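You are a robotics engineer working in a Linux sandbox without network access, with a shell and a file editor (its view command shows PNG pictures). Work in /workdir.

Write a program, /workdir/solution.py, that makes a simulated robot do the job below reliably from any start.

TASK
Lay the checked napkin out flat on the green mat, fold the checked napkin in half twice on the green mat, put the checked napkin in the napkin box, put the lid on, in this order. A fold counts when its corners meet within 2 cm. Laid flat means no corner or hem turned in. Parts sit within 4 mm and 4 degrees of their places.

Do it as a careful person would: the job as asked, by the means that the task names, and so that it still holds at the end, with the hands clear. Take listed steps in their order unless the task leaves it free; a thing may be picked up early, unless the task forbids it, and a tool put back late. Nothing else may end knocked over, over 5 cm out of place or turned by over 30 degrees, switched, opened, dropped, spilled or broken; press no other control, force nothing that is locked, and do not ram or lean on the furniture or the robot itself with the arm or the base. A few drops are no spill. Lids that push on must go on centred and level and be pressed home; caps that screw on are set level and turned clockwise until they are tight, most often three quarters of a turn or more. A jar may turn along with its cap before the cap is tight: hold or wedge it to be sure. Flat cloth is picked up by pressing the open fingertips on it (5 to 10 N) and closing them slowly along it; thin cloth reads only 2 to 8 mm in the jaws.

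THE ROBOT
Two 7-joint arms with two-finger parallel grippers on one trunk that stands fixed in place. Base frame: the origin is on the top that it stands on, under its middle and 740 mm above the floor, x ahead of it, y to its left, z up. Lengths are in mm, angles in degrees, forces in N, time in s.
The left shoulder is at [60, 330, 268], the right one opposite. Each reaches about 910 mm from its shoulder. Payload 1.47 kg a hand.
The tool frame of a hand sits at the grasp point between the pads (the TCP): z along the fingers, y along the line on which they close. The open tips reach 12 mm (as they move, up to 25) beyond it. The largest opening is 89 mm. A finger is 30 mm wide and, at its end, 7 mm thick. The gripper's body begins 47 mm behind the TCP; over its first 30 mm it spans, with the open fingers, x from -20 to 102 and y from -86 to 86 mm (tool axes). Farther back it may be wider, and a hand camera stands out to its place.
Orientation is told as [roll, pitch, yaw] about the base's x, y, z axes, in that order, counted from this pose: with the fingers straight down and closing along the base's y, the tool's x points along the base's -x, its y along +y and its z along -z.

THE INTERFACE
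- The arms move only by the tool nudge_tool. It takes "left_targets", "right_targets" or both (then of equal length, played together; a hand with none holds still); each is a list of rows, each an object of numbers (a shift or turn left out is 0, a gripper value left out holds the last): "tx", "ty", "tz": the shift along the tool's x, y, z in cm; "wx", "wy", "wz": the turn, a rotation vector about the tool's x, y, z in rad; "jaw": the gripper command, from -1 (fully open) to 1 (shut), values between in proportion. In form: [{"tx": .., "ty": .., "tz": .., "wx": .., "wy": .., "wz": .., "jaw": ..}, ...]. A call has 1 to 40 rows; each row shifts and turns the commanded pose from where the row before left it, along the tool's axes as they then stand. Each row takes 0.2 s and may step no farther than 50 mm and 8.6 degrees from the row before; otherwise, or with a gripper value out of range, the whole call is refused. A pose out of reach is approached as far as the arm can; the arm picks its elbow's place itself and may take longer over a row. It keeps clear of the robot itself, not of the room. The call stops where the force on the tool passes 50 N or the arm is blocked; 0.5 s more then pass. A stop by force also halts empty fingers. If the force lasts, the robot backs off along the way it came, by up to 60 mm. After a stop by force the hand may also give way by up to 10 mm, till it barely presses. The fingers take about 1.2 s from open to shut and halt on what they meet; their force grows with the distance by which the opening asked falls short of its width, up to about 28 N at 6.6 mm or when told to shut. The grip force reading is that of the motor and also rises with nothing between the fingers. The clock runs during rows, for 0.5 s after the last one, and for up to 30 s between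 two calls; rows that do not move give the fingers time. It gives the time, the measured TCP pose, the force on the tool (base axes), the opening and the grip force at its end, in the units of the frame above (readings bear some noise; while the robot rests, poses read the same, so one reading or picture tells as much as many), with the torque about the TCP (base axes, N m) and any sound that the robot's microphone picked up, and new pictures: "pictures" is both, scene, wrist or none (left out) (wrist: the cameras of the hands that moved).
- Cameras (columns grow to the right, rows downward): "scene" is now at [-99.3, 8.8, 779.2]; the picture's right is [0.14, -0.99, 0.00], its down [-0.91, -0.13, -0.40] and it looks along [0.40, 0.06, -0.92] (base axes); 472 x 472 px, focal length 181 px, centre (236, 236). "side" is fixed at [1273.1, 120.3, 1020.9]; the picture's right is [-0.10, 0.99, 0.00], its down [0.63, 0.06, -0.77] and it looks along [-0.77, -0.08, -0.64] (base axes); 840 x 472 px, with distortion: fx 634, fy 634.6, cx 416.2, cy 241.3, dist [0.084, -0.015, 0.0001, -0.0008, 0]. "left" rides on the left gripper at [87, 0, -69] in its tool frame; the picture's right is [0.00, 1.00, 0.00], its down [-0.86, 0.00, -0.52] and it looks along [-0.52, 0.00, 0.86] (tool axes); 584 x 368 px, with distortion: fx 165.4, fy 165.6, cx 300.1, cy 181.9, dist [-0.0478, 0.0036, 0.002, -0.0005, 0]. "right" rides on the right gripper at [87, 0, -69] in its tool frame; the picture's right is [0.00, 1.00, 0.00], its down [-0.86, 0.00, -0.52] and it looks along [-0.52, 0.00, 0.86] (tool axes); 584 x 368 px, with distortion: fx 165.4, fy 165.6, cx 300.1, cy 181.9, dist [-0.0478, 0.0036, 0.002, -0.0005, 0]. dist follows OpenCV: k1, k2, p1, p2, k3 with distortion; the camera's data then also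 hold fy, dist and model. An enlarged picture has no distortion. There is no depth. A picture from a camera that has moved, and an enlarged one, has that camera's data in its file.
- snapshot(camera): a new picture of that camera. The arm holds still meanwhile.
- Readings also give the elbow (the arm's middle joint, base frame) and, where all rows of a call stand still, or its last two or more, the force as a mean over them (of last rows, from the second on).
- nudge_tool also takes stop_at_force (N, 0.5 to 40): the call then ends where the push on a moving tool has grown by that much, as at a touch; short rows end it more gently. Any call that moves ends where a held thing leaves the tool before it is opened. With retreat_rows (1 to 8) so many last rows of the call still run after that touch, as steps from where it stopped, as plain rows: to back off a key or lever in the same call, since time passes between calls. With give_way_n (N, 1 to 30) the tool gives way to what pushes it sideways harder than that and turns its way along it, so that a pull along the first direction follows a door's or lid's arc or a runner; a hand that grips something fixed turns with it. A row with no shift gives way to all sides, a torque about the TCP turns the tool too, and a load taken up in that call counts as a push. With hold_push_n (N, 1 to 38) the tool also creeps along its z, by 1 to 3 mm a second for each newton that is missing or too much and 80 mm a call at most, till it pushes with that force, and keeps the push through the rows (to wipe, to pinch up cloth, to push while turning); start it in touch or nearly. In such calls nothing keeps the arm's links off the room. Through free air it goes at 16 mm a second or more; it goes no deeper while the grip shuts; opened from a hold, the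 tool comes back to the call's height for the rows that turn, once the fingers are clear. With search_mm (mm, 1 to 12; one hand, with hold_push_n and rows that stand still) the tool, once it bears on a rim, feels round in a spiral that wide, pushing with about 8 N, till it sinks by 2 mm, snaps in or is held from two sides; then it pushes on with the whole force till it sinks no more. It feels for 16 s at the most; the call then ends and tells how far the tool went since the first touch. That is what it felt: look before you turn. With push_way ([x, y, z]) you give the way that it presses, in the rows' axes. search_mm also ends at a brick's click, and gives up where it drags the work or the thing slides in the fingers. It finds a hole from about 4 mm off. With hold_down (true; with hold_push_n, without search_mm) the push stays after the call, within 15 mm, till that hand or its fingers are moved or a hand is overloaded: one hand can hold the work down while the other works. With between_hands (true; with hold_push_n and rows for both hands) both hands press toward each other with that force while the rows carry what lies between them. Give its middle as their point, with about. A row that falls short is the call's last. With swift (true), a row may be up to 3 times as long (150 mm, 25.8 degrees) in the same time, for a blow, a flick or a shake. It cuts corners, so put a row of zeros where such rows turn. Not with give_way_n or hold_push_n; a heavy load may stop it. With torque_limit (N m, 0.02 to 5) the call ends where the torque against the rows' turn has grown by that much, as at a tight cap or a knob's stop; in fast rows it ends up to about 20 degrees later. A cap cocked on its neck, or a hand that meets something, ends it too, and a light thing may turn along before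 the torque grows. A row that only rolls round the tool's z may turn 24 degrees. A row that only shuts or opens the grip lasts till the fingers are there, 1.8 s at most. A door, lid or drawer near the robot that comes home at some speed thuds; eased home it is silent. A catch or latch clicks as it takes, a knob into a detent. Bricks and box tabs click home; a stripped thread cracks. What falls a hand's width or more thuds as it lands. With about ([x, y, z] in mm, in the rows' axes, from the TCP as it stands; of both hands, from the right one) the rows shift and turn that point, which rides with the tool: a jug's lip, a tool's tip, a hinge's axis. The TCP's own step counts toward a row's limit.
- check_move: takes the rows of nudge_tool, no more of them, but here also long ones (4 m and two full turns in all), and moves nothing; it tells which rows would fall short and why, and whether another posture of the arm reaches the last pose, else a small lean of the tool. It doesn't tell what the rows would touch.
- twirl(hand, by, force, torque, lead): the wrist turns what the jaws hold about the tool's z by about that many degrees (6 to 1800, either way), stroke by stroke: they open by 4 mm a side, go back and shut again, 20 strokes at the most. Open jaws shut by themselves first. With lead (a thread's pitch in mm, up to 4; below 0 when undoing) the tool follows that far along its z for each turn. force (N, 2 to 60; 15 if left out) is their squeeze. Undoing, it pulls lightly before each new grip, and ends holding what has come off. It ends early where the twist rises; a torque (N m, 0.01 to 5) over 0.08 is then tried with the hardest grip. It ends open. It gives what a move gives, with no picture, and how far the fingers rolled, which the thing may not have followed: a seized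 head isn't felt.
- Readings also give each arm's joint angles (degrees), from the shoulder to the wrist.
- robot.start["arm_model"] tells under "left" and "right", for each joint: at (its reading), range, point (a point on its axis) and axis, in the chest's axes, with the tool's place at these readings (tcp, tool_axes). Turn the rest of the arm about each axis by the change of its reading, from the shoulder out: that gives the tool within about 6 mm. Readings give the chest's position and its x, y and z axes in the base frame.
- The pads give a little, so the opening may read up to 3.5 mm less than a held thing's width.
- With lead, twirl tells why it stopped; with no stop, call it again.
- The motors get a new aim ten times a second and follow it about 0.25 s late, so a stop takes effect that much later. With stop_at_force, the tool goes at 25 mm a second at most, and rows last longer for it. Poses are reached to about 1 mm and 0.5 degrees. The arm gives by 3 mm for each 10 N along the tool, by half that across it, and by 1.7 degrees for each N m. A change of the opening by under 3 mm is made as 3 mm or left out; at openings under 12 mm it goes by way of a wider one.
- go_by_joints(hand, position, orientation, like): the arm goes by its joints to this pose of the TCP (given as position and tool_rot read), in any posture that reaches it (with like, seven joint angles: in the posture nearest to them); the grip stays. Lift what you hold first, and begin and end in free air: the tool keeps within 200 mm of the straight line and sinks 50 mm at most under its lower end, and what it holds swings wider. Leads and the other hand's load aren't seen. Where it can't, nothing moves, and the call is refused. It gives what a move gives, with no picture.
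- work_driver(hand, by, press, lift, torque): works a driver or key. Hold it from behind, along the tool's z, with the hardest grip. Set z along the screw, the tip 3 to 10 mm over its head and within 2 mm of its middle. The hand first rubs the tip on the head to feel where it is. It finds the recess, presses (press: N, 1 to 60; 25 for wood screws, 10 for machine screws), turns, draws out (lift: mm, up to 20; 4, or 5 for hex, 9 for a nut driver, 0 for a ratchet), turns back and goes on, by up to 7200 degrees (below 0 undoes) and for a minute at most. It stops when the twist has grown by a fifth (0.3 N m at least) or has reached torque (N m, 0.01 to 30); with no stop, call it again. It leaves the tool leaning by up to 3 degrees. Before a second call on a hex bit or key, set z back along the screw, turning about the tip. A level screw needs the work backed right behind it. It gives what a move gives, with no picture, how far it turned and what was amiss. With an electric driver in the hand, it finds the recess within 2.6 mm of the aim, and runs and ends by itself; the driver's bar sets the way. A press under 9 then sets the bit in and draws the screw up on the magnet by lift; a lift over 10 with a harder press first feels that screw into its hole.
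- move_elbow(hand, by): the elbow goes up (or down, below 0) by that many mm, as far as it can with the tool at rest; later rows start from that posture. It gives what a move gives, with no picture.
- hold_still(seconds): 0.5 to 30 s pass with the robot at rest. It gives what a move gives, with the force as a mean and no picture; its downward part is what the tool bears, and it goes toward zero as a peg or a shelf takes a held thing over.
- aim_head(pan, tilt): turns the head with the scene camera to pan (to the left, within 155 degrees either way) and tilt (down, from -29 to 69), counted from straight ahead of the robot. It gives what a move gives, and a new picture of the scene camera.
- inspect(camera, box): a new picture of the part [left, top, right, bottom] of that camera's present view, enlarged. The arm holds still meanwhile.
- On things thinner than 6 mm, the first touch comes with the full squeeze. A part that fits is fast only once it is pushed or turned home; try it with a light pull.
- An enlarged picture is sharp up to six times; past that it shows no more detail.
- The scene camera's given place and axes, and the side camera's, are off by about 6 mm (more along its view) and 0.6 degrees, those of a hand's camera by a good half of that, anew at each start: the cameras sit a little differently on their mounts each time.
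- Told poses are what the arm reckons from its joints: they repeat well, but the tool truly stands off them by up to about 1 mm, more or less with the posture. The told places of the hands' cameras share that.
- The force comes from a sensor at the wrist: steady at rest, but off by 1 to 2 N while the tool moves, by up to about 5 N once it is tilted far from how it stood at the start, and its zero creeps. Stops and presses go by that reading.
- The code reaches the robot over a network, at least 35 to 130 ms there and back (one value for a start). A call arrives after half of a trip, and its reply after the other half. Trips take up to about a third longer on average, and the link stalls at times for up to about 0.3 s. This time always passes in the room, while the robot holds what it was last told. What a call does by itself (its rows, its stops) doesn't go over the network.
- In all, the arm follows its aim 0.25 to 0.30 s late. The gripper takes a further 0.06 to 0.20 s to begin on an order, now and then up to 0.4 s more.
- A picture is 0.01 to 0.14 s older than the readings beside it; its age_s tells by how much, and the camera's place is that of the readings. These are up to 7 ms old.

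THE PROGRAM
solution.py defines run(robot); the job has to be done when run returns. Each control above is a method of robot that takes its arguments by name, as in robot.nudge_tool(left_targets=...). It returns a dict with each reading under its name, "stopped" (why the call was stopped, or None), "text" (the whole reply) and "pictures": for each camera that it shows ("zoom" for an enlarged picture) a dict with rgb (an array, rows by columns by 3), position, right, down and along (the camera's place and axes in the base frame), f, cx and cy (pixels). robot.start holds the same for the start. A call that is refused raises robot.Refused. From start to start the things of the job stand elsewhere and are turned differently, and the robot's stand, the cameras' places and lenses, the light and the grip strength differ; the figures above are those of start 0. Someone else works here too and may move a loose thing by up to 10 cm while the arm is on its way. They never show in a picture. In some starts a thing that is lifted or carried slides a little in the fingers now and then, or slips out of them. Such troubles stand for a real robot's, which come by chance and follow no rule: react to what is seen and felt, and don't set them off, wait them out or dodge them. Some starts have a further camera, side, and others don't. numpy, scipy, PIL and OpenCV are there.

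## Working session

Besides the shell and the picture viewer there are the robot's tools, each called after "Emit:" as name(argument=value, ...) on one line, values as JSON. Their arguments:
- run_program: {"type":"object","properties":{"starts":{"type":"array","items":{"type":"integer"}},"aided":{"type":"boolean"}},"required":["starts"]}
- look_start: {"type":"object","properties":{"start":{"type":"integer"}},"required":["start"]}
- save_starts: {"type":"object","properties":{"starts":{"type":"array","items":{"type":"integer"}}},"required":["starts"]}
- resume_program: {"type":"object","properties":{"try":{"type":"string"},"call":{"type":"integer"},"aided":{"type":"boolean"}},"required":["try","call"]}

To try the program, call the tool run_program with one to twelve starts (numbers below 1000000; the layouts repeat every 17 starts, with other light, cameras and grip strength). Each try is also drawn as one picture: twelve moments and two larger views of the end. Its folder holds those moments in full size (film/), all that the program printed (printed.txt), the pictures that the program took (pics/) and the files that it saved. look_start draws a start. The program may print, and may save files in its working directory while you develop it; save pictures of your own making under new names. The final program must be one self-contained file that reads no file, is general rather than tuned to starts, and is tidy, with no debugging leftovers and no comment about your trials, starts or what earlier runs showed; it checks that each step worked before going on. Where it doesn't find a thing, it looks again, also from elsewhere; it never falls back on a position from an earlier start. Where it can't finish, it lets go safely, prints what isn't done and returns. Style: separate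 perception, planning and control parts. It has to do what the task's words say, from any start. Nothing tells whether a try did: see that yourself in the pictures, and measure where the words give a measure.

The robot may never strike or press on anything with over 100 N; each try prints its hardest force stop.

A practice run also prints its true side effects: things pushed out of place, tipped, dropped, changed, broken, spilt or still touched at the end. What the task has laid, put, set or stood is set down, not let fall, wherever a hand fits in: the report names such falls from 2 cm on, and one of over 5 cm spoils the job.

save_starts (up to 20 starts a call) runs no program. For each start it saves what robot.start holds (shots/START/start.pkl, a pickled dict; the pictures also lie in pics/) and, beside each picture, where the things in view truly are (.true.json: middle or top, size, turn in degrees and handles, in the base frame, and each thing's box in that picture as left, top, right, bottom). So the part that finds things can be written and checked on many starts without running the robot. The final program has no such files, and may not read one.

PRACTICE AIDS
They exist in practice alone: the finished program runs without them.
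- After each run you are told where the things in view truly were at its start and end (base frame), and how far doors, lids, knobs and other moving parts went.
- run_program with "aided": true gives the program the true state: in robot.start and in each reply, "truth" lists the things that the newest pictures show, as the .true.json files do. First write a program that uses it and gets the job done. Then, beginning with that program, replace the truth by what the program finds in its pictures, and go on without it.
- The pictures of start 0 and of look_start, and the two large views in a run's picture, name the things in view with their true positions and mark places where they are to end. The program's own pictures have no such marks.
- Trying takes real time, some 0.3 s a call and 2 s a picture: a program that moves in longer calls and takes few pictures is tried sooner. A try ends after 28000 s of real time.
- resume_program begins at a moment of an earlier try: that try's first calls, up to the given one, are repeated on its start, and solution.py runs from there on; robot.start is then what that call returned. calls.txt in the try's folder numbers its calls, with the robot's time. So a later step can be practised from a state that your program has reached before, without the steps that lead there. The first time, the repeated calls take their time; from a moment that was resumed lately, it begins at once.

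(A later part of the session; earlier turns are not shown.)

```bash
cd /workdir; for s in 0 4 7 9 12 15; do echo "=== $s"; grep -E "NOTE (plan|gap|SETBACK|flat)|TRUE napkin|^    !" runs/021_start$s/log.txt | cut -c1-170 | tail -60; done
```

```text
=== 0
  TRUE napkin [[425, -151, 1], [345, -53, 2], [364, -71, 24], [273, -226, 24]] open 0.2 top 53.0 d [127, 34, 180, 171, 103, 189]
  TRUE napkin box [253.0, 158.0, 20.0] -163.0 tilt 0 [0.0, 40.0]
  TRUE napkin [[115, -594, 5], [123, -666, 5], [21, -722, 5], [196, -618, 5]] open 0.2 top 115.0 d [72, 116, 204, 84, 159, 87]
  TRUE napkin box [316.0, 363.0, 20.0] -180.0 tilt 0 [0.0, 40.0]
  TRUE napkin [[425, -150, 1], [345, -54, 2], [364, -71, 24], [262, -222, 1]] open 0.21 top 53.0 d [125, 34, 184, 178, 102, 187]
  NOTE flat? [174.  197.9 151.9 112.7] stray 24.4 short 36.7 skew 86.0 area 148.2
  NOTE plan hang
  TRUE napkin [[368, -50, 1], [260, -173, 1], [327, -97, 2], [331, 206, 1]] open 0.35 top 26.0 d [164, 101, 303, 259, 62, 386]
  NOTE flat? [336.2 170.5 308.8  90.4] stray 20.3 short 31.3 skew 124.9 area 190.7
  NOTE plan spread 39.0 380 turn 10 180 -360
  NOTE SETBACK the fingers are empty
  TRUE napkin [[369, -49, 1], [260, -171, 1], [330, -92, 2], [336, 209, 1]] open 0.36 top 24.0 d [164, 106, 301, 260, 58, 388]
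  NOTE flat? [301.6 164.8 331.8 134.5] stray 16.0 short 31.7 skew 167.6 area 191.1
  NOTE plan spread 39.0 379 turn 11 180 -360
  NOTE SETBACK the fingers are empty
  TRUE napkin [[369, -47, 1], [263, -171, 1], [332, -89, 2], [335, 211, 1]] open 0.36 top 25.0 d [163, 107, 300, 260, 56, 389]
  NOTE flat? [300.1 165.3 333.1 138.9] stray 15.6 short 35.0 skew 171.7 area 191.7
  NOTE plan spread 39.0 274 turn -99 -90 -320
  NOTE SETBACK the fingers are empty
  TRUE napkin [[371, -46, 1], [272, -173, 1], [333, -88, 1], [343, 215, 1]] open 0.37 top 25.0 d [161, 105, 303, 262, 57, 394]
  NOTE flat? [342.9 170.2 328.6 112.1] stray 19.3 short 36.8 skew 152.1 area 195.6
  NOTE plan spread 39.0 380 turn 9 180 -360
  NOTE SETBACK the fingers are empty
  TRUE napkin [[372, -46, 1], [270, -173, 1], [334, -89, 1], [342, 217, 1]] open 0.37 top 26.0 d [163, 106, 306, 265, 57, 397]
  NOTE flat? [344.6 170.6 332.7 110.6] stray 18.9 short 35.8 skew 151.1 area 196.2
  NOTE plan spread 39.0 380 turn 9 180 -360
  NOTE SETBACK the fingers are empty
  TRUE napkin [[372, -47, 1], [271, -173, 1], [335, -89, 1], [341, 218, 1]] open 0.38 top 26.0 d [161, 106, 307, 267, 56, 397]
  NOTE flat? [343.5 172.4 333.8 111.8] stray 19.5 short 37.7 skew 154.3 area 196.4
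  NOTE plan spread 39.0 380 turn 9 180 -360
  NOTE SETBACK the fingers are empty
  TRUE napkin [[372, -47, 1], [272, -174, 1], [335, -89, 1], [338, 219, 1]] open 0.38 top 26.0 d [162, 106, 308, 268, 56, 399]
  NOTE flat? [349.8 174.1 337.6 109.4] stray 19.9 short 39.0 skew 155.1 area 197.0
  NOTE plan spread 39.0 380 turn 8 180 -360
  NOTE SETBACK the fingers are empty
  TRUE napkin [[372, -47, 1], [274, -174, 1], [336, -89, 1], [335, 218, 1]] open 0.38 top 26.0 d [160, 105, 307, 268, 55, 397]
  NOTE flat? [343.4 169.9 336.3 115. ] stray 18.8 short 36.2 skew 154.9 area 196.9
  NOTE plan hang
  NOTE SETBACK the fingers are empty
  TRUE napkin [[371, -53, 1], [273, -178, 1], [336, -96, 1], [335, 211, 1]] open 0.38 top 26.0 d [159, 103, 307, 266, 55, 394]
  NOTE flat? [338.8 171.9 334.1 112.9] stray 21.9 short 40.6 skew 147.2 area 197.4
  NOTE plan spread 39.0 380 turn 8 180 -360
  NOTE SETBACK the fingers are empty
=== 4
  TRUE napkin [[358, 31, 5], [271, 86, 1], [282, 94, 1], [211, -85, 1]] open 0.21 top 59.0 d [103, 14, 193, 187, 99, 181]
  TRUE napkin box [288.0, 306.0, 20.0] -10.0 tilt 0 [0.0, 40.0]
  TRUE napkin [[115, -444, 5], [123, -516, 5], [21, -572, 5], [196, -468, 5]] open 0.2 top 115.0 d [72, 116, 204, 84, 159, 87]
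  TRUE napkin box [317.0, 384.0, 20.0] 0.0 tilt 0 [0.0, 40.0]
  TRUE napkin [[148, -492, 5], [137, -564, 5], [24, -592, 5], [220, -537, 5]] open 0.2 top 115.0 d [73, 116, 204, 85, 159, 87]
  NOTE flat? [185.8 217.5 152.2  83. ] stray 21.1 short 26.5 skew 84.7 area 150.1
  NOTE plan hang
  TRUE napkin [[333, -6, 1], [226, -174, 3], [446, 48, 1], [301, 241, 1]] open 0.61 top 34.0 d [199, 313, 241, 249, 125, 422]
  NOTE flat? [166.5 306.9 283.2 361.6] stray 20.5 short 34.5 skew 180.5 area 252.8
  NOTE plan spread 39.0 380 turn 10 180 -360
  NOTE SETBACK the fingers are empty
  TRUE napkin [[333, -6, 1], [227, -176, 2], [449, 41, 1], [309, 235, 1]] open 0.62 top 32.0 d [200, 310, 239, 242, 125, 419]
  NOTE flat? [175.8 304.2 286.3 352.3] stray 19.5 short 42.3 skew 195.9 area 252.2
  NOTE plan spread 15.0 274 turn 46 0 -320
  NOTE SETBACK the fingers are empty
  TRUE napkin [[334, -5, 1], [225, -175, 2], [451, 42, 1], [302, 236, 1]] open 0.62 top 30.0 d [202, 313, 245, 243, 126, 418]
  NOTE flat? [182.6 314.3 288.2 331.4] stray 16.3 short 33.0 skew 183.4 area 254.1
  NOTE plan spread 15.0 274 turn 47 0 -320
  NOTE SETBACK the fingers are empty
  TRUE napkin [[334, -5, 1], [224, -175, 2], [454, 40, 1], [301, 236, 1]] open 0.63 top 30.0 d [202, 315, 249, 243, 128, 418]
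  NOTE flat? [182.  317.9 289.5 327.5] stray 14.9 short 31.9 skew 180.6 area 255.0
  NOTE plan spread 15.0 274 turn 47 0 -320
  NOTE SETBACK the fingers are empty
  TRUE napkin [[334, -5, 1], [223, -174, 2], [454, 38, 1], [300, 236, 1]] open 0.63 top 29.0 d [202, 314, 251, 243, 127, 417]
  NOTE flat? [187.  325.1 289.4 318.5] stray 15.0 short 29.9 skew 180.9 area 255.2
  NOTE plan spread 15.0 274 turn 48 0 -320
  NOTE SETBACK the fingers are empty
  TRUE napkin [[334, -5, 1], [230, -180, 2], [458, 35, 1], [300, 236, 1]] open 0.64 top 28.0 d [204, 313, 256, 243, 130, 422]
  NOTE flat? [187.3 320.8 292.2 322.5] stray 16.7 short 28.8 skew 172.7 area 258.3
  NOTE plan spread 15.0 274 turn 47 0 -320
  NOTE SETBACK the fingers are empty
  TRUE napkin [[335, -5, 1], [235, -181, 1], [462, 33, 1], [297, 236, 1]] open 0.65 top 28.0 d [202, 312, 262, 244, 133, 422]
  NOTE flat? [193.6 327.2 293.6 311. ] stray 16.4 short 25.5 skew 172.4 area 259.2
  NOTE plan spread 15.0 274 turn 48 0 -320
  NOTE SETBACK the fingers are empty
  TRUE napkin [[335, -6, 1], [236, -182, 2], [467, 30, 1], [292, 235, 1]] open 0.66 top 28.0 d [202, 314, 270, 245, 137, 421]
  NOTE flat? [187.6 327.3 300.7 313.5] stray 15.5 short 26.2 skew 164.6 area 261.1
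  NOTE plan hang
  NOTE SETBACK the fingers are empty
  TRUE napkin [[335, -7, 1], [236, -182, 1], [468, 25, 1], [292, 235, 1]] open 0.66 top 28.0 d [201, 311, 274, 246, 137, 421]
  NOTE flat? [202.3 334.6 302.7 301.7] stray 16.9 short 30.7 skew 173.2 area 262.4
  NOTE plan spread 15.0 274 turn 49 0 -320
  NOTE SETBACK the fingers are empty
=== 7
  TRUE napkin [[469, -28, 4], [386, 41, 1], [404, 44, 28], [352, -124, 5]] open 0.22 top 58.0 d [108, 33, 177, 151, 100, 169]
  TRUE napkin box [516.0, 263.0, 20.0] -10.0 tilt 0 [0.0, 40.0]
  TRUE napkin [[265, -494, 5], [273, -566, 5], [171, -622, 5], [346, -518, 5]] open 0.2 top 115.0 d [72, 116, 204, 84, 159, 87]
  TRUE napkin box [511.0, 385.0, 20.0] 0.0 tilt 0 [0.0, 40.0]
  TRUE napkin [[266, -514, 5], [268, -587, 5], [162, -635, 5], [345, -545, 5]] open 0.21 top 115.0 d [73, 116, 204, 85, 160, 88]
  NOTE flat? [149.9 170.  146.3 149.2] stray 24.9 short 18.8 skew 1.9 area 152.7
  NOTE plan hang
  TRUE napkin [[398, -20, 1], [287, -174, 3], [557, -23, 1], [385, 182, 3]] open 0.66 top 33.0 d [190, 309, 268, 202, 159, 369]
  NOTE flat? [212.7 350.9 332.5 272.8] stray 22.2 short 47.4 skew 189.0 area 259.7
  NOTE plan spread 39.0 380 turn 18 180 -360
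  NOTE SETBACK the fingers are empty
  TRUE napkin [[398, -21, 1], [289, -175, 3], [555, -22, 1], [385, 184, 2]] open 0.65 top 34.0 d [189, 307, 267, 205, 157, 372]
  NOTE flat? [217.6 354.2 327.6 267.8] stray 22.2 short 44.6 skew 190.1 area 259.1
  NOTE plan spread 15.0 274 turn 60 0 -360
  NOTE SETBACK the fingers are empty
  TRUE napkin [[399, -22, 1], [284, -167, 1], [554, -19, 1], [395, 180, 3]] open 0.65 top 32.0 d [185, 308, 255, 202, 155, 364]
  NOTE flat? [216.3 354.6 330.9 271.1] stray 22.6 short 47.4 skew 187.5 area 260.2
  NOTE plan spread 39.0 274 turn 62 0 -360
  NOTE SETBACK the fingers are empty
  TRUE napkin [[399, -24, 1], [285, -169, 1], [559, -23, 1], [399, 177, 3]] open 0.65 top 32.0 d [184, 310, 256, 201, 160, 364]
  NOTE flat? [214.1 358.4 332.4 269.5] stray 22.4 short 47.8 skew 185.2 area 259.6
  NOTE plan spread 15.0 274 turn 63 0 -360
  NOTE SETBACK the fingers are empty
  TRUE napkin [[399, -24, 1], [289, -174, 1], [563, -30, 1], [404, 173, 3]] open 0.66 top 32.0 d [186, 310, 258, 197, 164, 366]
  NOTE flat? [207.6 351.9 335.2 273.6] stray 23.5 short 49.6 skew 177.8 area 261.0
  NOTE plan spread 15.0 274 turn 63 0 -360
    ! stopped in row 2 (right hand): the force on the tool changed by as much as was asked; the commanded pose now lies on the row's line, as far along as the tool got
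  NOTE gap 275.1 -> 274.6
  TRUE napkin [[235, -158, 12], [521, -139, 1], [499, 155, 0], [254, 119, 2]] open 0.91 top 13.0 d [287, 295, 248, 278, 410, 371]
  TRUE napkin [[237, -150, 13], [541, -141, 1], [526, 159, 7], [263, 123, 3]] open 0.93 top 13.0 d [304, 300, 265, 274, 423, 383]
  NOTE flat? [309.4 311.4 306.1 316.3] stray 17.6 short 25.4 skew 8.3 area 309.8
  NOTE plan spread 39.0 274 turn 87 0 -360
  NOTE SETBACK the hands would come too close to each other
  NOTE flat? [316.2 310.  312.5 306.4] stray 17.5 short 25.4 skew 9.0 area 310.1
  NOTE plan spread 39.0 274 turn 87 0 -360
  NOTE SETBACK the hands would come too close to each other
  NOTE flat? [316.1 310.  312.4 306.4] stray 17.3 short 25.2 skew 8.3 area 310.0
  NOTE plan hang
  NOTE SETBACK the fingers are empty
  TRUE napkin [[237, -152, 9], [541, -143, 1], [526, 159, 8], [263, 124, 1]] open 0.94 top 15.0 d [304, 302, 265, 277, 425, 385]
  NOTE flat? [315.4 310.1 312.6 308.9] stray 18.2 short 26.6 skew 11.9 area 310.6
  NOTE plan spread 39.0 274 turn 7 180 -360
  NOTE SETBACK the fingers are empty
=== 9
  TRUE napkin [[401, -113, 1], [350, -38, 0], [375, -25, 16], [212, -136, 1]] open 0.21 top 63.0 d [91, 32, 198, 190, 93, 169]
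  TRUE napkin box [337.0, 121.0, 20.0] 168.0 tilt 0 [0.0, 40.0]
  TRUE napkin [[165, -544, 5], [173, -616, 5], [71, -672, 5], [246, -568, 5]] open 0.2 top 115.0 d [72, 116, 204, 84, 159, 87]
  TRUE napkin box [338.0, 385.0, 20.0] 180.0 tilt 0 [0.0, 40.0]
  NOTE flat? [195.3 135.9 136.8 154.1] stray 22.6 short 20.8 skew 26.4 area 152.2
  NOTE plan hang
  TRUE napkin [[320, -243, 1], [335, -40, 1], [392, 113, 1], [398, -27, 3]] open 0.39 top 44.0 d [204, 163, 140, 230, 363, 64]
  NOTE flat? [316.2  99.2 358.  238.6] stray 51.1 short 117.3 skew 161.3 area 203.3
  NOTE plan spread 39.0 380 turn 9 180 -360
  NOTE SETBACK the fingers are empty
  TRUE napkin [[317, -246, 1], [335, -39, 1], [393, 114, 8], [398, -27, 3]] open 0.39 top 36.0 d [208, 164, 141, 234, 368, 64]
  NOTE flat? [311.   97.1 359.8 238.5] stray 51.0 short 117.7 skew 158.5 area 203.8
  NOTE plan spread 39.0 380 turn 9 180 -360
  NOTE SETBACK the fingers are empty
  TRUE napkin [[316, -247, 1], [335, -39, 1], [391, 115, 9], [398, -27, 3]] open 0.39 top 37.0 d [209, 164, 142, 235, 370, 64]
  NOTE flat? [317.4  94.7 365.3 240.9] stray 52.0 short 121.7 skew 161.5 area 203.8
  NOTE plan spread 39.0 380 turn 8 180 -360
  NOTE SETBACK the fingers are empty
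  TRUE napkin [[322, -250, 1], [335, -39, 1], [390, 116, 10], [398, -27, 3]] open 0.39 top 36.0 d [211, 165, 143, 236, 372, 64]
  NOTE flat? [320.4  98.7 366.6 241.4] stray 52.0 short 122.6 skew 169.4 area 203.7
  NOTE plan spread 39.0 380 turn 8 180 -360
  NOTE SETBACK the fingers are empty
  TRUE napkin [[322, -255, 1], [335, -39, 1], [391, 116, 9], [398, -26, 3]] open 0.39 top 35.0 d [216, 165, 142, 241, 377, 64]
  NOTE flat? [320.5 101.5 367.2 242.3] stray 52.6 short 124.5 skew 176.5 area 203.9
  NOTE plan spread 39.0 380 turn 8 180 -360
  NOTE gap 302.6 -> 388.0
    ! left hand out of reach, approached as far as the arm can: row 6 (row 6: the arm would meet the robot's body; short by 5.0 mm and 0.0 degrees)
  NOTE SETBACK the left hand fell short of its aim
  TRUE napkin [[243, -208, 1], [446, -2, 7], [251, 226, 24], [373, -12, 1]] open 0.42 top 24.0 d [289, 300, 268, 235, 435, 74]
  NOTE flat? [265.1  74.2 214.7 457.2] stray 49.9 short 28.2 skew 50.9 area 209.8
  NOTE plan spread 39.0 274 turn 50 90 -320
    ! left hand out of reach, approached as far as the arm can: row 15 (row 15: the arm would meet the other arm; short by 6.0 mm and 1.0 degrees)
    ! stopped in row 4 (left hand): the force on the tool changed by as much as was asked; the commanded pose now lies on the row's line, as far along as the tool got
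  NOTE gap 259.4 -> 263.6
  TRUE napkin [[531, -141, 8], [510, 168, 3], [215, 168, 8], [258, -88, 10]] open 0.89 top 17.0 d [310, 295, 260, 278, 442, 359]
  NOTE flat? [297.8 310.9 318.1 290.4] stray 18.6 short 26.6 skew 17.3 area 303.9
  NOTE plan spread 15.0 274 turn -4 0 -360
  NOTE SETBACK the fingers are empty
  TRUE napkin [[535, -141, 3], [517, 168, 2], [215, 162, 8], [266, -90, 10]] open 0.89 top 14.0 d [310, 302, 257, 274, 441, 360]
  NOTE flat? [299.6 303.7 318.2 295.8] stray 19.8 short 27.4 skew 12.0 area 303.9
  NOTE plan hang
  TRUE napkin [[378, -235, 1], [390, 62, 19], [387, 185, 19], [304, -30, 1]] open 0.4 top 28.0 d [298, 123, 231, 218, 420, 127]
  NOTE flat? [299.7 107.  406.1 181. ] stray 28.2 short 36.0 skew 117.1 area 205.4
  NOTE plan spread 39.0 380 turn 90 90 -360
  NOTE SETBACK the fingers are empty
=== 12
  TRUE napkin [[325, -36, 7], [257, 25, 1], [266, 30, 20], [156, -124, 1]] open 0.21 top 59.0 d [92, 22, 190, 191, 89, 180]
  TRUE napkin box [312.0, 223.0, 20.0] 57.0 tilt 0 [0.0, 40.0]
  TRUE napkin [[115, -544, 5], [123, -616, 5], [21, -672, 5], [196, -568, 5]] open 0.2 top 115.0 d [72, 116, 204, 84, 159, 87]
  TRUE napkin box [315.0, 385.0, 20.0] 90.0 tilt 0 [0.0, 40.0]
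  NOTE flat? [174.4 212.8 155.6  82.2] stray 21.3 short 18.9 skew 67.9 area 147.4
  NOTE plan hang
  NOTE SETBACK the fingers are empty
  TRUE napkin [[329, -40, 8], [263, 25, 1], [251, 15, 2], [139, -123, 1]] open 0.22 top 57.0 d [93, 16, 178, 207, 96, 193]
  NOTE flat? [182.9 234.6 143.4  86.3] stray 24.6 short 20.9 skew 56.5 area 153.2
  NOTE plan hang
  TRUE napkin [[419, 192, 19], [293, 157, 3], [283, 91, 1], [383, -24, 1]] open 0.38 top 46.0 d [132, 67, 152, 220, 170, 202]
  NOTE flat? [222.9 253.6 144.2 214.9] stray 24.3 short 20.2 skew 9.9 area 204.4
  NOTE plan spread 39.0 274 turn 19 -90 -320
  NOTE SETBACK the fingers are empty
  TRUE napkin [[417, 196, 23], [292, 156, 3], [287, 93, 1], [381, -23, 1]] open 0.38 top 45.0 d [133, 63, 149, 223, 167, 200]
  NOTE flat? [221.9 251.5 148.6 211.6] stray 22.6 short 21.5 skew 1.2 area 204.6
  NOTE plan spread 39.0 274 turn 21 -90 -320
  NOTE SETBACK the fingers are empty
  TRUE napkin [[420, 198, 22], [292, 156, 3], [284, 79, 1], [380, -25, 1]] open 0.38 top 45.0 d [136, 77, 142, 228, 182, 201]
  NOTE flat? [221.4 245.8 146.9 219.3] stray 21.9 short 23.6 skew 6.8 area 204.4
  NOTE plan spread 39.0 274 turn -68 180 -360
    ! stopped in row 5 (left hand): the force on the tool changed by as much as was asked; the commanded pose now lies on the row's line, as far along as the tool got
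  NOTE gap 181.3 -> 188.6
  TRUE napkin [[470, -67, 4], [452, 104, 1], [288, 141, 23], [187, -106, 1]] open 0.58 top 33.0 d [172, 170, 268, 286, 277, 338]
  NOTE flat? [250.3 304.  215.5 229.7] stray 18.4 short 22.9 skew 30.8 area 247.2
  NOTE plan spread 39.0 274 turn -98 180 -360
    ! stopped in row 4 (right hand): the force on the tool changed by as much as was asked; the commanded pose now lies on the row's line, as far along as the tool got
  NOTE gap 265.6 -> 273.2
  TRUE napkin [[206, -141, 1], [471, -133, 1], [460, 173, 8], [193, 154, 3]] open 0.84 top 19.0 d [265, 306, 268, 295, 404, 400]
  NOTE flat? [291.9 279.8 316.3 296.4] stray 19.8 short 6.1 skew 19.4 area 296.9
  NOTE plan spread 15.0 274 turn -2 0 -320
  NOTE SETBACK the fingers are empty
  TRUE napkin [[206, -142, 1], [466, -135, 1], [458, 174, 1], [191, 154, 2]] open 0.85 top 22.0 d [260, 309, 268, 296, 404, 399]
  NOTE flat? [303.7 277.6 316.1 295.1] stray 12.7 short 14.7 skew 8.0 area 297.8
  NOTE plan spread 15.0 274 turn -2 0 -320
  NOTE SETBACK the fingers are empty
  TRUE napkin [[206, -142, 1], [478, -137, 1], [468, 172, 1], [195, 154, 2]] open 0.85 top 23.0 d [272, 309, 274, 296, 409, 406]
  NOTE flat? [307.7 274.1 316.2 290.9] stray 9.1 short 8.1 skew 12.1 area 297.5
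  NOTE plan spread 39.0 274 turn -3 0 -320
  NOTE SETBACK the fingers are empty
  TRUE napkin [[207, -137, 1], [483, -136, 1], [475, 175, 1], [200, 157, 2]] open 0.85 top 21.0 d [276, 311, 276, 294, 411, 407]
  NOTE flat? [305.8 269.7 317.  292.8] stray 10.4 short 9.1 skew 17.0 area 296.9
  NOTE plan hang
  NOTE SETBACK the fingers are empty
=== 15
  TRUE napkin [[619, -196, 7], [552, -105, 1], [579, -123, 8], [471, -268, 2]] open 0.21 top 64.0 d [113, 33, 181, 165, 83, 182]
  TRUE napkin box [453.0, 89.0, 20.0] 167.0 tilt 0 [0.0, 40.0]
  TRUE napkin [[315, -694, 5], [323, -766, 5], [221, -822, 5], [396, -718, 5]] open 0.2 top 115.0 d [72, 116, 204, 84, 159, 87]
  TRUE napkin box [442.0, 266.0, 20.0] 180.0 tilt 0 [0.0, 40.0]
  NOTE flat? [169.4 197.7 152.4 105.4] stray 19.8 short 32.4 skew 82.6 area 148.3
  NOTE plan hang
  TRUE napkin [[382, -102, 1], [403, -308, 4], [449, -170, 1], [414, 124, 1]] open 0.68 top 32.0 d [207, 145, 296, 228, 95, 432]
  NOTE flat? [248.2 231.9 337.6 371.3] stray 35.7 short 71.9 skew 213.1 area 266.7
  NOTE plan spread 39.0 380 turn 4 0 -320
  NOTE SETBACK the fingers are empty
  TRUE napkin [[382, -102, 1], [407, -310, 1], [459, -159, 1], [404, 124, 1]] open 0.72 top 28.0 d [209, 160, 288, 227, 96, 434]
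  NOTE flat? [274.  248.6 341.2 315.5] stray 42.0 short 49.7 skew 169.4 area 273.7
  NOTE plan spread 39.0 274 turn 44 0 -320
  NOTE SETBACK the fingers are empty
  TRUE napkin [[382, -101, 1], [407, -311, 1], [461, -163, 2], [412, 118, 1]] open 0.71 top 28.0 d [211, 158, 285, 221, 100, 429]
  NOTE flat? [268.4 243.4 346.4 320.9] stray 40.0 short 57.2 skew 169.7 area 272.6
  NOTE plan spread 39.0 274 turn 45 0 -320
  NOTE SETBACK the fingers are empty
  TRUE napkin [[382, -102, 1], [408, -313, 1], [463, -164, 2], [412, 116, 1]] open 0.72 top 28.0 d [213, 159, 285, 220, 102, 429]
  NOTE flat? [275.5 239.7 346.8 315.4] stray 40.7 short 50.0 skew 161.1 area 274.1
  NOTE plan spread 39.0 274 turn 45 0 -320
  NOTE SETBACK the fingers are empty
  TRUE napkin [[383, -102, 1], [409, -314, 1], [465, -167, 2], [416, 112, 1]] open 0.72 top 28.0 d [214, 157, 283, 217, 105, 426]
  NOTE flat? [274.4 241.  343.1 315.2] stray 40.9 short 53.3 skew 158.4 area 273.3
  NOTE plan spread 39.0 274 turn 45 0 -320
  NOTE SETBACK the fingers are empty
  TRUE napkin [[383, -103, 1], [414, -316, 1], [467, -169, 2], [416, 111, 1]] open 0.73 top 29.0 d [215, 156, 285, 217, 107, 427]
  NOTE flat? [283.6 236.2 347.9 313.5] stray 41.1 short 62.3 skew 160.6 area 274.1
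  NOTE plan spread 39.0 274 turn 45 0 -320
  NOTE SETBACK the fingers are empty
  TRUE napkin [[383, -103, 1], [416, -317, 1], [471, -171, 2], [416, 108, 1]] open 0.72 top 29.0 d [217, 156, 284, 214, 111, 425]
  NOTE flat? [287.8 241.3 342.2 302.8] stray 39.1 short 55.1 skew 154.1 area 274.3
  NOTE plan spread 39.0 274 turn 45 0 -320
  NOTE SETBACK the fingers are empty
  TRUE napkin [[383, -104, 1], [417, -319, 1], [473, -173, 2], [416, 105, 1]] open 0.72 top 28.0 d [218, 156, 284, 212, 113, 424]
  NOTE flat? [289.3 244.2 337.9 299.4] stray 38.6 short 51.1 skew 152.8 area 274.0
  NOTE plan hang
  TRUE napkin [[397, -139, 1], [455, -250, 2], [473, -142, 2], [400, 118, 2]] open 0.49 top 26.0 d [125, 109, 270, 257, 76, 372]
  NOTE flat? [181.7 315.2 153.8 336.3] stray 23.0 short 29.1 skew 86.7 area 224.2
  NOTE plan spread 39.0 375 turn -1 0 -360
  NOTE SETBACK the fingers are empty
```

```bash
cd /workdir; for s in 3 14; do echo "=== $s"; cut -c1-230 runs/021_start$s/log.txt | sed -n '40,110p'; done
```

```text
=== 3
[32 80s c39.5] snaps  {'camera': 'right'}
[33 81s c39.5] inspe  {'camera': 'right', 'box': [170, 0, 400, 231]}
[34 83s c41.4] nudge 6  l:[299.3 480.8 260.3] [  -0.2    0.  -179.9] F[0.5, -0.1, 0.2] o88.7 g0 j[-7, -5, -27] r:[ 324.9 -258.1  339.1] [ -0.2   0.  118.4] F[0.1, 0.3, -0.3] o88.7 g0 j[18, 12, 62]
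[35 85s c41.4] snaps  {'camera': 'right'}
[36 86s c41.4] inspe  {'camera': 'right', 'box': [199, 17, 357, 184]}
  NOTE calibrate lid (Block(centre=array([ 368.3, -260.4]), yaw=np.float64(51.992179669562674), side=np.float64(212.51700419091677), top=24.0, foot=0.0), array([ 3.6, -1.1, -1.1, -0.3,  0.1,  0. ]))
[37 90s c44.6] nudge 10  l:[299.3 480.8 260.3] [  -0.2    0.  -179.9] F[0.8, -0.1, 0.4] o88.7 g0 j[-7, -5, -27] r:[292.4   0.3 369.6] [  -0.1   11.9 -180. ] F[0.4, 0.0, -0.5] o88.7 g0 j[42, 10, 44]
[38 92s c44.6] snaps  {'camera': 'right'}
  NOTE mat Mat(low=array([  90., -300.]), high=array([540., 300.]))
[39 96s c48.3] nudge 13  l:[343.7 248.3 339.8] [ -0.1   0.  164.1] F[0.6, 0.4, 0.3] o88.7 g0 j[16, 10, -11] r:[ 300.2 -480.5  259.5] [ -0.1   0.3 180. ] F[0.1, 0.3, 0.0] o88.7 g0 j[-22, -15, -17]
[40 98s c48.3] snaps  {'camera': 'left'}
  NOTE parking box [0.0, 0.0, 0.0, 0.0, 0.0, 0.0]
[41 100s c50.0] nudge 5  l:[343.7 249.1 229.9] [ -0.1  -0.1 164.1] F[0.3, 0.0, 0.1] o88.7 g0 j[20, 13, -12] r:[ 300.5 -480.3  259.7] [ -0.1   0.3 180. ] F[-0.1, 0.2, -0.2] o88.7 g0 j[-22, -15, -17]
[42 102s c50.0] snaps  {'camera': 'left'}
[43 103s c50.0] inspe  {'camera': 'left', 'box': [187, 0, 402, 222]}
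  NOTE locate box True Block(centre=array([345.1, 248.3]), yaw=np.float64(22.067187837160926), side=np.float64(202.4828420031765), top=40.0, foot=0.0)
[44 106s c52.3] nudge 7  l:[382.  156.7 109.8] [   0.     0.2 -157.9] F[0.6, 0.0, 0.3] o25.5 g0 j[46, 13, 40] r:[ 300.4 -480.2  259.6] [ -0.1   0.1 180. ] F[0.1, -0.3, 0.0] o25.5 g0 j[-22, -15, -17]
[45 107s c53.1] nudge 1  l:[382.  156.9  72.1] [   0.     0.2 -158. ] F[0.6, 0.1, 0.3] o25.5 g0 j[48, 6, 46]
[46 109s c55.2] nudge 7 {'stop_at_force': 8} l:[382.4 157.4  39.8] [   0.1    0.2 -158. ] F[0.8, -0.2, 0.1] o25.5 g0 j[47, -7, 55]
[47 114s c56.6] nudge 1  l:[382.4 157.1  40.1] [   0.1    0.2 -158. ] F[0.4, 0.3, -0.2] o2.9 g25 j[47, -7, 55]
[48 119s c59.3] nudge 10  l:[339.9 286.4  40.3] [  -0.3    0.1 -179.9] F[-0.2, -0.4, -0.3] o2.9 g25 j[34, 17, -2]
[49 121s c60.5] nudge 1  l:[340.  286.4  40.4] [  -0.3    0.1 -179.9] F[0.4, 0.0, 0.2] o26.7 g0 j[34, 17, -2]
[50 123s c61.7] nudge 3  l:[339.3 286.5 110.8] [  -0.3    0.2 -179.9] F[0.1, 0.2, 0.2] o26.7 g0 j[29, 19, -5]
[51 125s c63.5] nudge 6  l:[339.  386.  230.1] [   0.1    0.2 -168.6] F[0.4, -0.1, 0.3] o88.7 g0 j[15, 10, -10] r:[ 300.3 -480.2  259.4] [ -0.1   0.1 180. ] F[0.3, -0.3, -0.1] o88.7 g0 j[-22, -15, -17]
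[52 126s c63.5] snaps  {'camera': 'left'}
  TRUE napkin box [339.0, 386.0, 20.0] -180.0 tilt 0 [0.0, 40.0]
[53 127s c63.5] inspe  {'camera': 'left', 'box': [218, 30, 406, 214]}
  NOTE locate box False Block(centre=array([334., 384.]), yaw=np.float64(-3.552713678800501e-15), side=202.0, top=40.0, foot=0.0)
[54 129s c65.0] nudge 3  l:[333.1 384.9 229.9] [   0.1    0.2 -168.7] F[0.8, 0.0, 0.5] o88.7 g0 j[14, 10, -10] r:[ 300.3 -480.3  259.4] [ -0.1   0.1 180. ] F[0.2, 0.0, -0.2] o88.7 g0 j[-22, -15, -17]
[55 130s c65.0] snaps  {'camera': 'left'}
[56 131s c65.0] inspe  {'camera': 'left', 'box': [217, 24, 408, 212]}
  NOTE locate box False Block(centre=array([334., 384.]), yaw=np.float64(-3.552713678800501e-15), side=202.0, top=40.0, foot=0.0)
[57 133s c66.5] nudge 3  l:[333.2 384.9 230. ] [   0.1    0.2 -168.7] F[0.7, -0.1, 0.6] o88.7 g0 j[14, 10, -10] r:[ 300.3 -480.3  259.4] [ -0.1   0.1 180. ] F[0.1, -0.1, -0.1] o88.7 g0 j[-22, -15, -17]
[58 135s c66.5] snaps  {'camera': 'left'}
[59 136s c66.5] inspe  {'camera': 'left', 'box': [217, 24, 408, 212]}
  NOTE locate box False Block(centre=array([334., 384.]), yaw=np.float64(-3.552713678800501e-15), side=202.0, top=40.0, foot=0.0)
[60 138s c68.0] nudge 3  l:[333.2 384.9 230. ] [   0.1    0.2 -168.7] F[0.8, -0.2, 0.3] o88.7 g0 j[14, 10, -10] r:[ 300.3 -480.3  259.4] [ -0.1   0.1 180. ] F[0.1, -0.1, -0.3] o88.7 g0 j[-22, -15, -17]
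[61 139s c68.0] snaps  {'camera': 'left'}
[62 140s c68.0] inspe  {'camera': 'left', 'box': [217, 24, 408, 212]}
  NOTE locate box False Block(centre=array([334., 384.]), yaw=np.float64(-3.552713678800501e-15), side=202.0, top=40.0, foot=0.0)
[63 142s c69.6] nudge 3  l:[333.2 384.9 230. ] [   0.1    0.2 -168.7] F[0.7, 0.0, 0.5] o88.7 g0 j[14, 10, -10] r:[ 300.3 -480.3  259.4] [ -0.1   0.1 180. ] F[0.1, -0.2, -0.4] o88.7 g0 j[-22, -15, -17]
[64 143s c69.6] snaps  {'camera': 'left'}
[65 145s c69.6] inspe  {'camera': 'left', 'box': [217, 24, 408, 212]}
  NOTE locate box False Block(centre=array([334., 384.]), yaw=np.float64(-3.552713678800501e-15), side=202.0, top=40.0, foot=0.0)
  NOTE SETBACK the box could not be measured
[66 146s c70.7] nudge 1  l:[333.2 384.9 230. ] [   0.1    0.2 -168.7] F[0.7, -0.1, 0.5] o88.7 g0 j[14, 10, -10]
[67 147s c71.5] nudge 1  l:[333.2 384.9 230. ] [   0.1    0.2 -168.7] F[0.6, -0.1, 0.7] o88.7 g0 j[14, 10, -10]
[68 148s c72.8] nudge 3  l:[333.2 384.9 230. ] [   0.1    0.2 -168.7] F[0.6, -0.1, 0.7] o88.7 g0 j[14, 10, -10] r:[ 300.3 -480.3  259.4] [ -0.1   0.1 180. ] F[0.1, -0.1, -0.4] o88.7 g0 j[-22, -15, -17]
[69 150s c72.8] snaps  {'camera': 'left'}
[70 151s c72.8] inspe  {'camera': 'left', 'box': [217, 24, 408, 212]}
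  NOTE locate box False Block(centre=array([334., 384.]), yaw=np.float64(-3.552713678800501e-15), side=202.0, top=40.0, foot=0.0)
[71 153s c74.3] nudge 3  l:[333.2 384.9 230. ] [   0.1    0.2 -168.7] F[0.6, 0.0, 0.7] o88.7 g0 j[14, 10, -10] r:[ 300.3 -480.3  259.4] [ -0.1   0.1 180. ] F[0.1, -0.1, -0.2] o88.7 g0 j[-22, -15, -17]
[72 154s c74.3] snaps  {'camera': 'left'}
[73 155s c74.3] inspe  {'camera': 'left', 'box': [217, 24, 408, 212]}
  NOTE locate box False Block(centre=array([334., 384.]), yaw=np.float64(-3.552713678800501e-15), side=202.0, top=40.0, foot=0.0)
[74 156s c75.8] nudge 3  l:[333.2 384.9 230. ] [   0.1    0.2 -168.7] F[0.6, -0.2, 0.5] o88.7 g0 j[14, 10, -10] r:[ 300.3 -480.3  259.4] [ -0.1   0.1 180. ] F[0.2, -0.3, -0.2] o88.7 g0 j[-22, -15, -17]
[75 157s c75.8] snaps  {'camera': 'left'}
[76 158s c75.8] inspe  {'camera': 'left', 'box': [217, 24, 408, 212]}
  NOTE locate box False Block(centre=array([334., 384.]), yaw=np.float64(-3.552713678800501e-15), side=202.0, top=40.0, foot=0.0)
[77 160s c77.3] nudge 3  l:[333.2 384.9 230. ] [   0.1    0.2 -168.7] F[0.6, -0.1, 0.5] o88.7 g0 j[14, 10, -10] r:[ 300.3 -480.3  259.4] [ -0.1   0.1 180. ] F[0.2, -0.1, -0.2] o88.7 g0 j[-22, -15, -17]
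[78 161s c77.3] snaps  {'camera': 'left'}
[79 162s c77.3] inspe  {'camera': 'left', 'box': [217, 24, 408, 212]}
  NOTE locate box False Block(centre=array([334., 384.]), yaw=np.float64(-3.552713678800501e-15), side=202.0, top=40.0, foot=0.0)
[80 164s c78.8] nudge 3  l:[333.2 384.9 230. ] [   0.1    0.2 -168.7] F[0.8, -0.1, 0.5] o88.7 g0 j[14, 10, -10] r:[ 300.3 -480.3  259.4] [ -0.1   0.1 180. ] F[0.2, -0.1, -0.4] o88.7 g0 j[-22, -15, -17]
[81 166s c78.8] snaps  {'camera': 'left'}
[82 167s c78.8] inspe  {'camera': 'left', 'box': [217, 24, 408, 212]}
  NOTE locate box False Block(centre=array([334., 384.]), yaw=np.float64(-3.552713678800501e-15), side=202.0, top=40.0, foot=0.0)
  NOTE SETBACK the box could not be measured
[83 168s c80.0] nudge 1  l:[333.2 384.9 230. ] [   0.1    0.2 -168.7] F[0.6, -0.1, 0.4] o88.7 g0 j[14, 10, -10]
[84 169s c80.8] nudge 1  l:[333.2 384.9 230. ] [   0.1    0.2 -168.7] F[0.6, -0.2, 0.5] o88.7 g0 j[14, 10, -10]
[85 171s c81.9] nudge 3  l:[333.2 384.9 230. ] [   0.1    0.2 -168.7] F[0.8, -0.1, 0.5] o88.7 g0 j[14, 10, -10] r:[ 300.3 -480.3  259.4] [ -0.1   0.1 180. ] F[0.2, -0.2, -0.2] o88.7 g0 j[-22, -15, -17]
=== 14
[32 77s c40.5] snaps  {'camera': 'right'}
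[33 78s c40.5] inspe  {'camera': 'right', 'box': [174, 0, 403, 231]}
[34 81s c42.5] nudge 6  l:[299.3 479.8 260.4] [  -0.1    0.1 -180. ] F[0.0, -0.1, 0.1] o88.8 g0 j[-20, -14, -18] r:[ 372.  -436.1  340.4] [-0.2  0.1 88.5] F[-0.6, -0.4, 0.3] o88.8 g0 j[2, 1, 72]
[35 82s c42.5] snaps  {'camera': 'right'}
[36 83s c42.5] inspe  {'camera': 'right', 'box': [202, 31, 354, 190]}
  NOTE calibrate lid (Block(centre=array([ 410.2, -433. ]), yaw=np.float64(27.572802101056098), side=np.float64(211.8529206084643), top=24.0, foot=0.0), array([-3.7,  4.2, -6.9,  0.1, -0.4,  0. ]))
[37 88s c46.5] nudge 14  l:[299.3 479.9 260.4] [  -0.1    0.1 -180. ] F[0.1, 0.0, 0.1] o88.8 g0 j[-20, -14, -18] r:[319.7 -80.7 370.5] [   0.2   11.9 -179.6] F[-0.1, -0.4, 0.4] o88.8 g0 j[26, 7, 35]
[38 89s c46.5] snaps  {'camera': 'right'}
  NOTE mat Mat(low=array([ 192., -447.]), high=array([639., 147.]))
[39 94s c49.9] nudge 12  l:[432.2  59.9 339.8] [ -0.2  -0.2 144.2] F[0.2, 0.0, 0.0] o88.8 g0 j[16, 1, 0] r:[ 299.9 -480.   260.1] [  -0.1    0.2 -179.9] F[0.2, 0.3, 0.1] o88.8 g0 j[-25, -17, -15]
[40 96s c49.9] snaps  {'camera': 'left'}
  NOTE parking box [0.0, 0.0, 0.0, 0.0, 0.0, 0.0, 0.0, 0.0, 0.0, 0.0]
[41 98s c51.6] nudge 5  l:[432.2  59.8 229.2] [  0.   -0.1 144.2] F[0.1, 0.0, -0.1] o88.8 g0 j[16, 0, 0] r:[ 300.  -480.8  260.2] [   0.     0.2 -179.9] F[0.2, 0.3, 0.1] o88.8 g0 j[-25, -17, -15]
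[42 99s c51.6] snaps  {'camera': 'left'}
[43 100s c51.6] inspe  {'camera': 'left', 'box': [194, 42, 387, 212]}
  NOTE locate box True Block(centre=array([431.4,  60.3]), yaw=np.float64(59.90853105277473), side=np.float64(201.43665907777066), top=40.0, foot=0.0)
[44 102s c53.8] nudge 6  l:[482.1 146.8 109.8] [ -0.2   0.  150.1] F[0.3, -0.1, 0.1] o25.9 g0 j[10, -2, -5] r:[ 300.  -480.8  260.2] [  -0.1    0.2 -179.9] F[0.1, 0.2, 0.2] o25.9 g0 j[-25, -17, -15]
[45 103s c54.6] nudge 1  l:[482.2 146.8  72.4] [ -0.1  -0.1 150. ] F[0.0, 0.4, 0.3] o25.9 g0 j[10, -4, -4]
[46 105s c56.6] nudge 7 {'stop_at_force': 8} l:[481.9 146.6  39.7] [ -0.1  -0.1 150. ] F[0.3, 0.0, 0.1] o25.9 g0 j[9, -5, -3]
[47 108s c58.0] nudge 1  l:[481.8 146.5  39.8] [ -0.1  -0.2 150. ] F[0.2, 0.0, 0.1] o2.9 g24 j[9, -5, -3]
[48 116s c62.2] nudge 18  l:[440.3 414.6  48.4] [   0.2    0.  -179.9] F[-5.6, -5.2, 19.1] o2.9 g24 j[-6, 2, -14]
  NOTE SETBACK the left hand fell short of its aim
[49 119s c63.9] nudge 1  l:[440.1 414.4  48.6] [   0.1    0.  -179.9] F[0.4, 0.0, 0.1] o26.9 g0 j[-6, 1, -13]
[50 121s c65.1] nudge 3  l:[439.2 414.3 101.7] [   0.     0.1 -179.9] F[0.5, -0.2, 0.0] o26.9 g0 j[-7, -1, -12]
  NOTE EXCEPTION Traceback (most recent call last):
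  File "solution.py", line 1230, in carry
    self.arms.move([{hand: shifted(pose, z=8)} for pose in poses] + [{hand: poses[-1]}], step=30)
    ~~~~~~~~~~~~~~^^^^^^^^^^^^^^^^^^^^^^^^^^^^^^^^^^^^^^^^^^^^^^^^^^^^^^^^^^^^^^^^^^^^^^^^^^^^^^^
  File "solution.py", line 1001, in move
    raise Setback(stopped)
<run_path>.Setback: the left hand fell short of its aim

During handling of the above exception, another exception occurred:

Traceback (most recent call last):
  File "solution.py", line 1447, in run
    try: (experiment if 'experiment' in globals() else _run)(DEV.wrap(robot))
         ~~~~~~~~~~~~~~~~~~~~~~~~~~~~~~~~~~~~~~~~~~~~~~~~~~~^^^^^^^^^^^^^^^^^
  File "solution.py", line 1382, in run
    job.clear_mat()
    ~~~~~~~~~~~~~^^
  File "solution.py", line 1256, in clear_mat
    self.carry(name, hand, free[0] if free else max(places, key=lambda p: p.centre[0]), cloth=cloth)
    ~~~~~~~~~~^^^^^^^^^^^^^^^^^^^^^^^^^^^^^^^^^^^^^^^^^^^^^^^^^^^^^^^^^^^^^^^^^^^^^^^^^^^^^^^^^^^^^^
  File "solution.py", line 1236, in carry
    self.release(hand)
    ~~~~~~~~~~~~^^^^^^
  File "solution.py", line 1213, in release
    self.arms.move([{hand: raised(self.arms.aim[hand])}], step=25)
    ~~~~~~~~~~~~~~^^^^^^^^^^^^^^^^^^^^^^^^^^^^^^^^^^^^^^^^^^^^^^^^
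  File "solution.py", line 1001, in move
    raise Setback(stopped)
<run_path>.Setback: the left hand fell short of its aim
```

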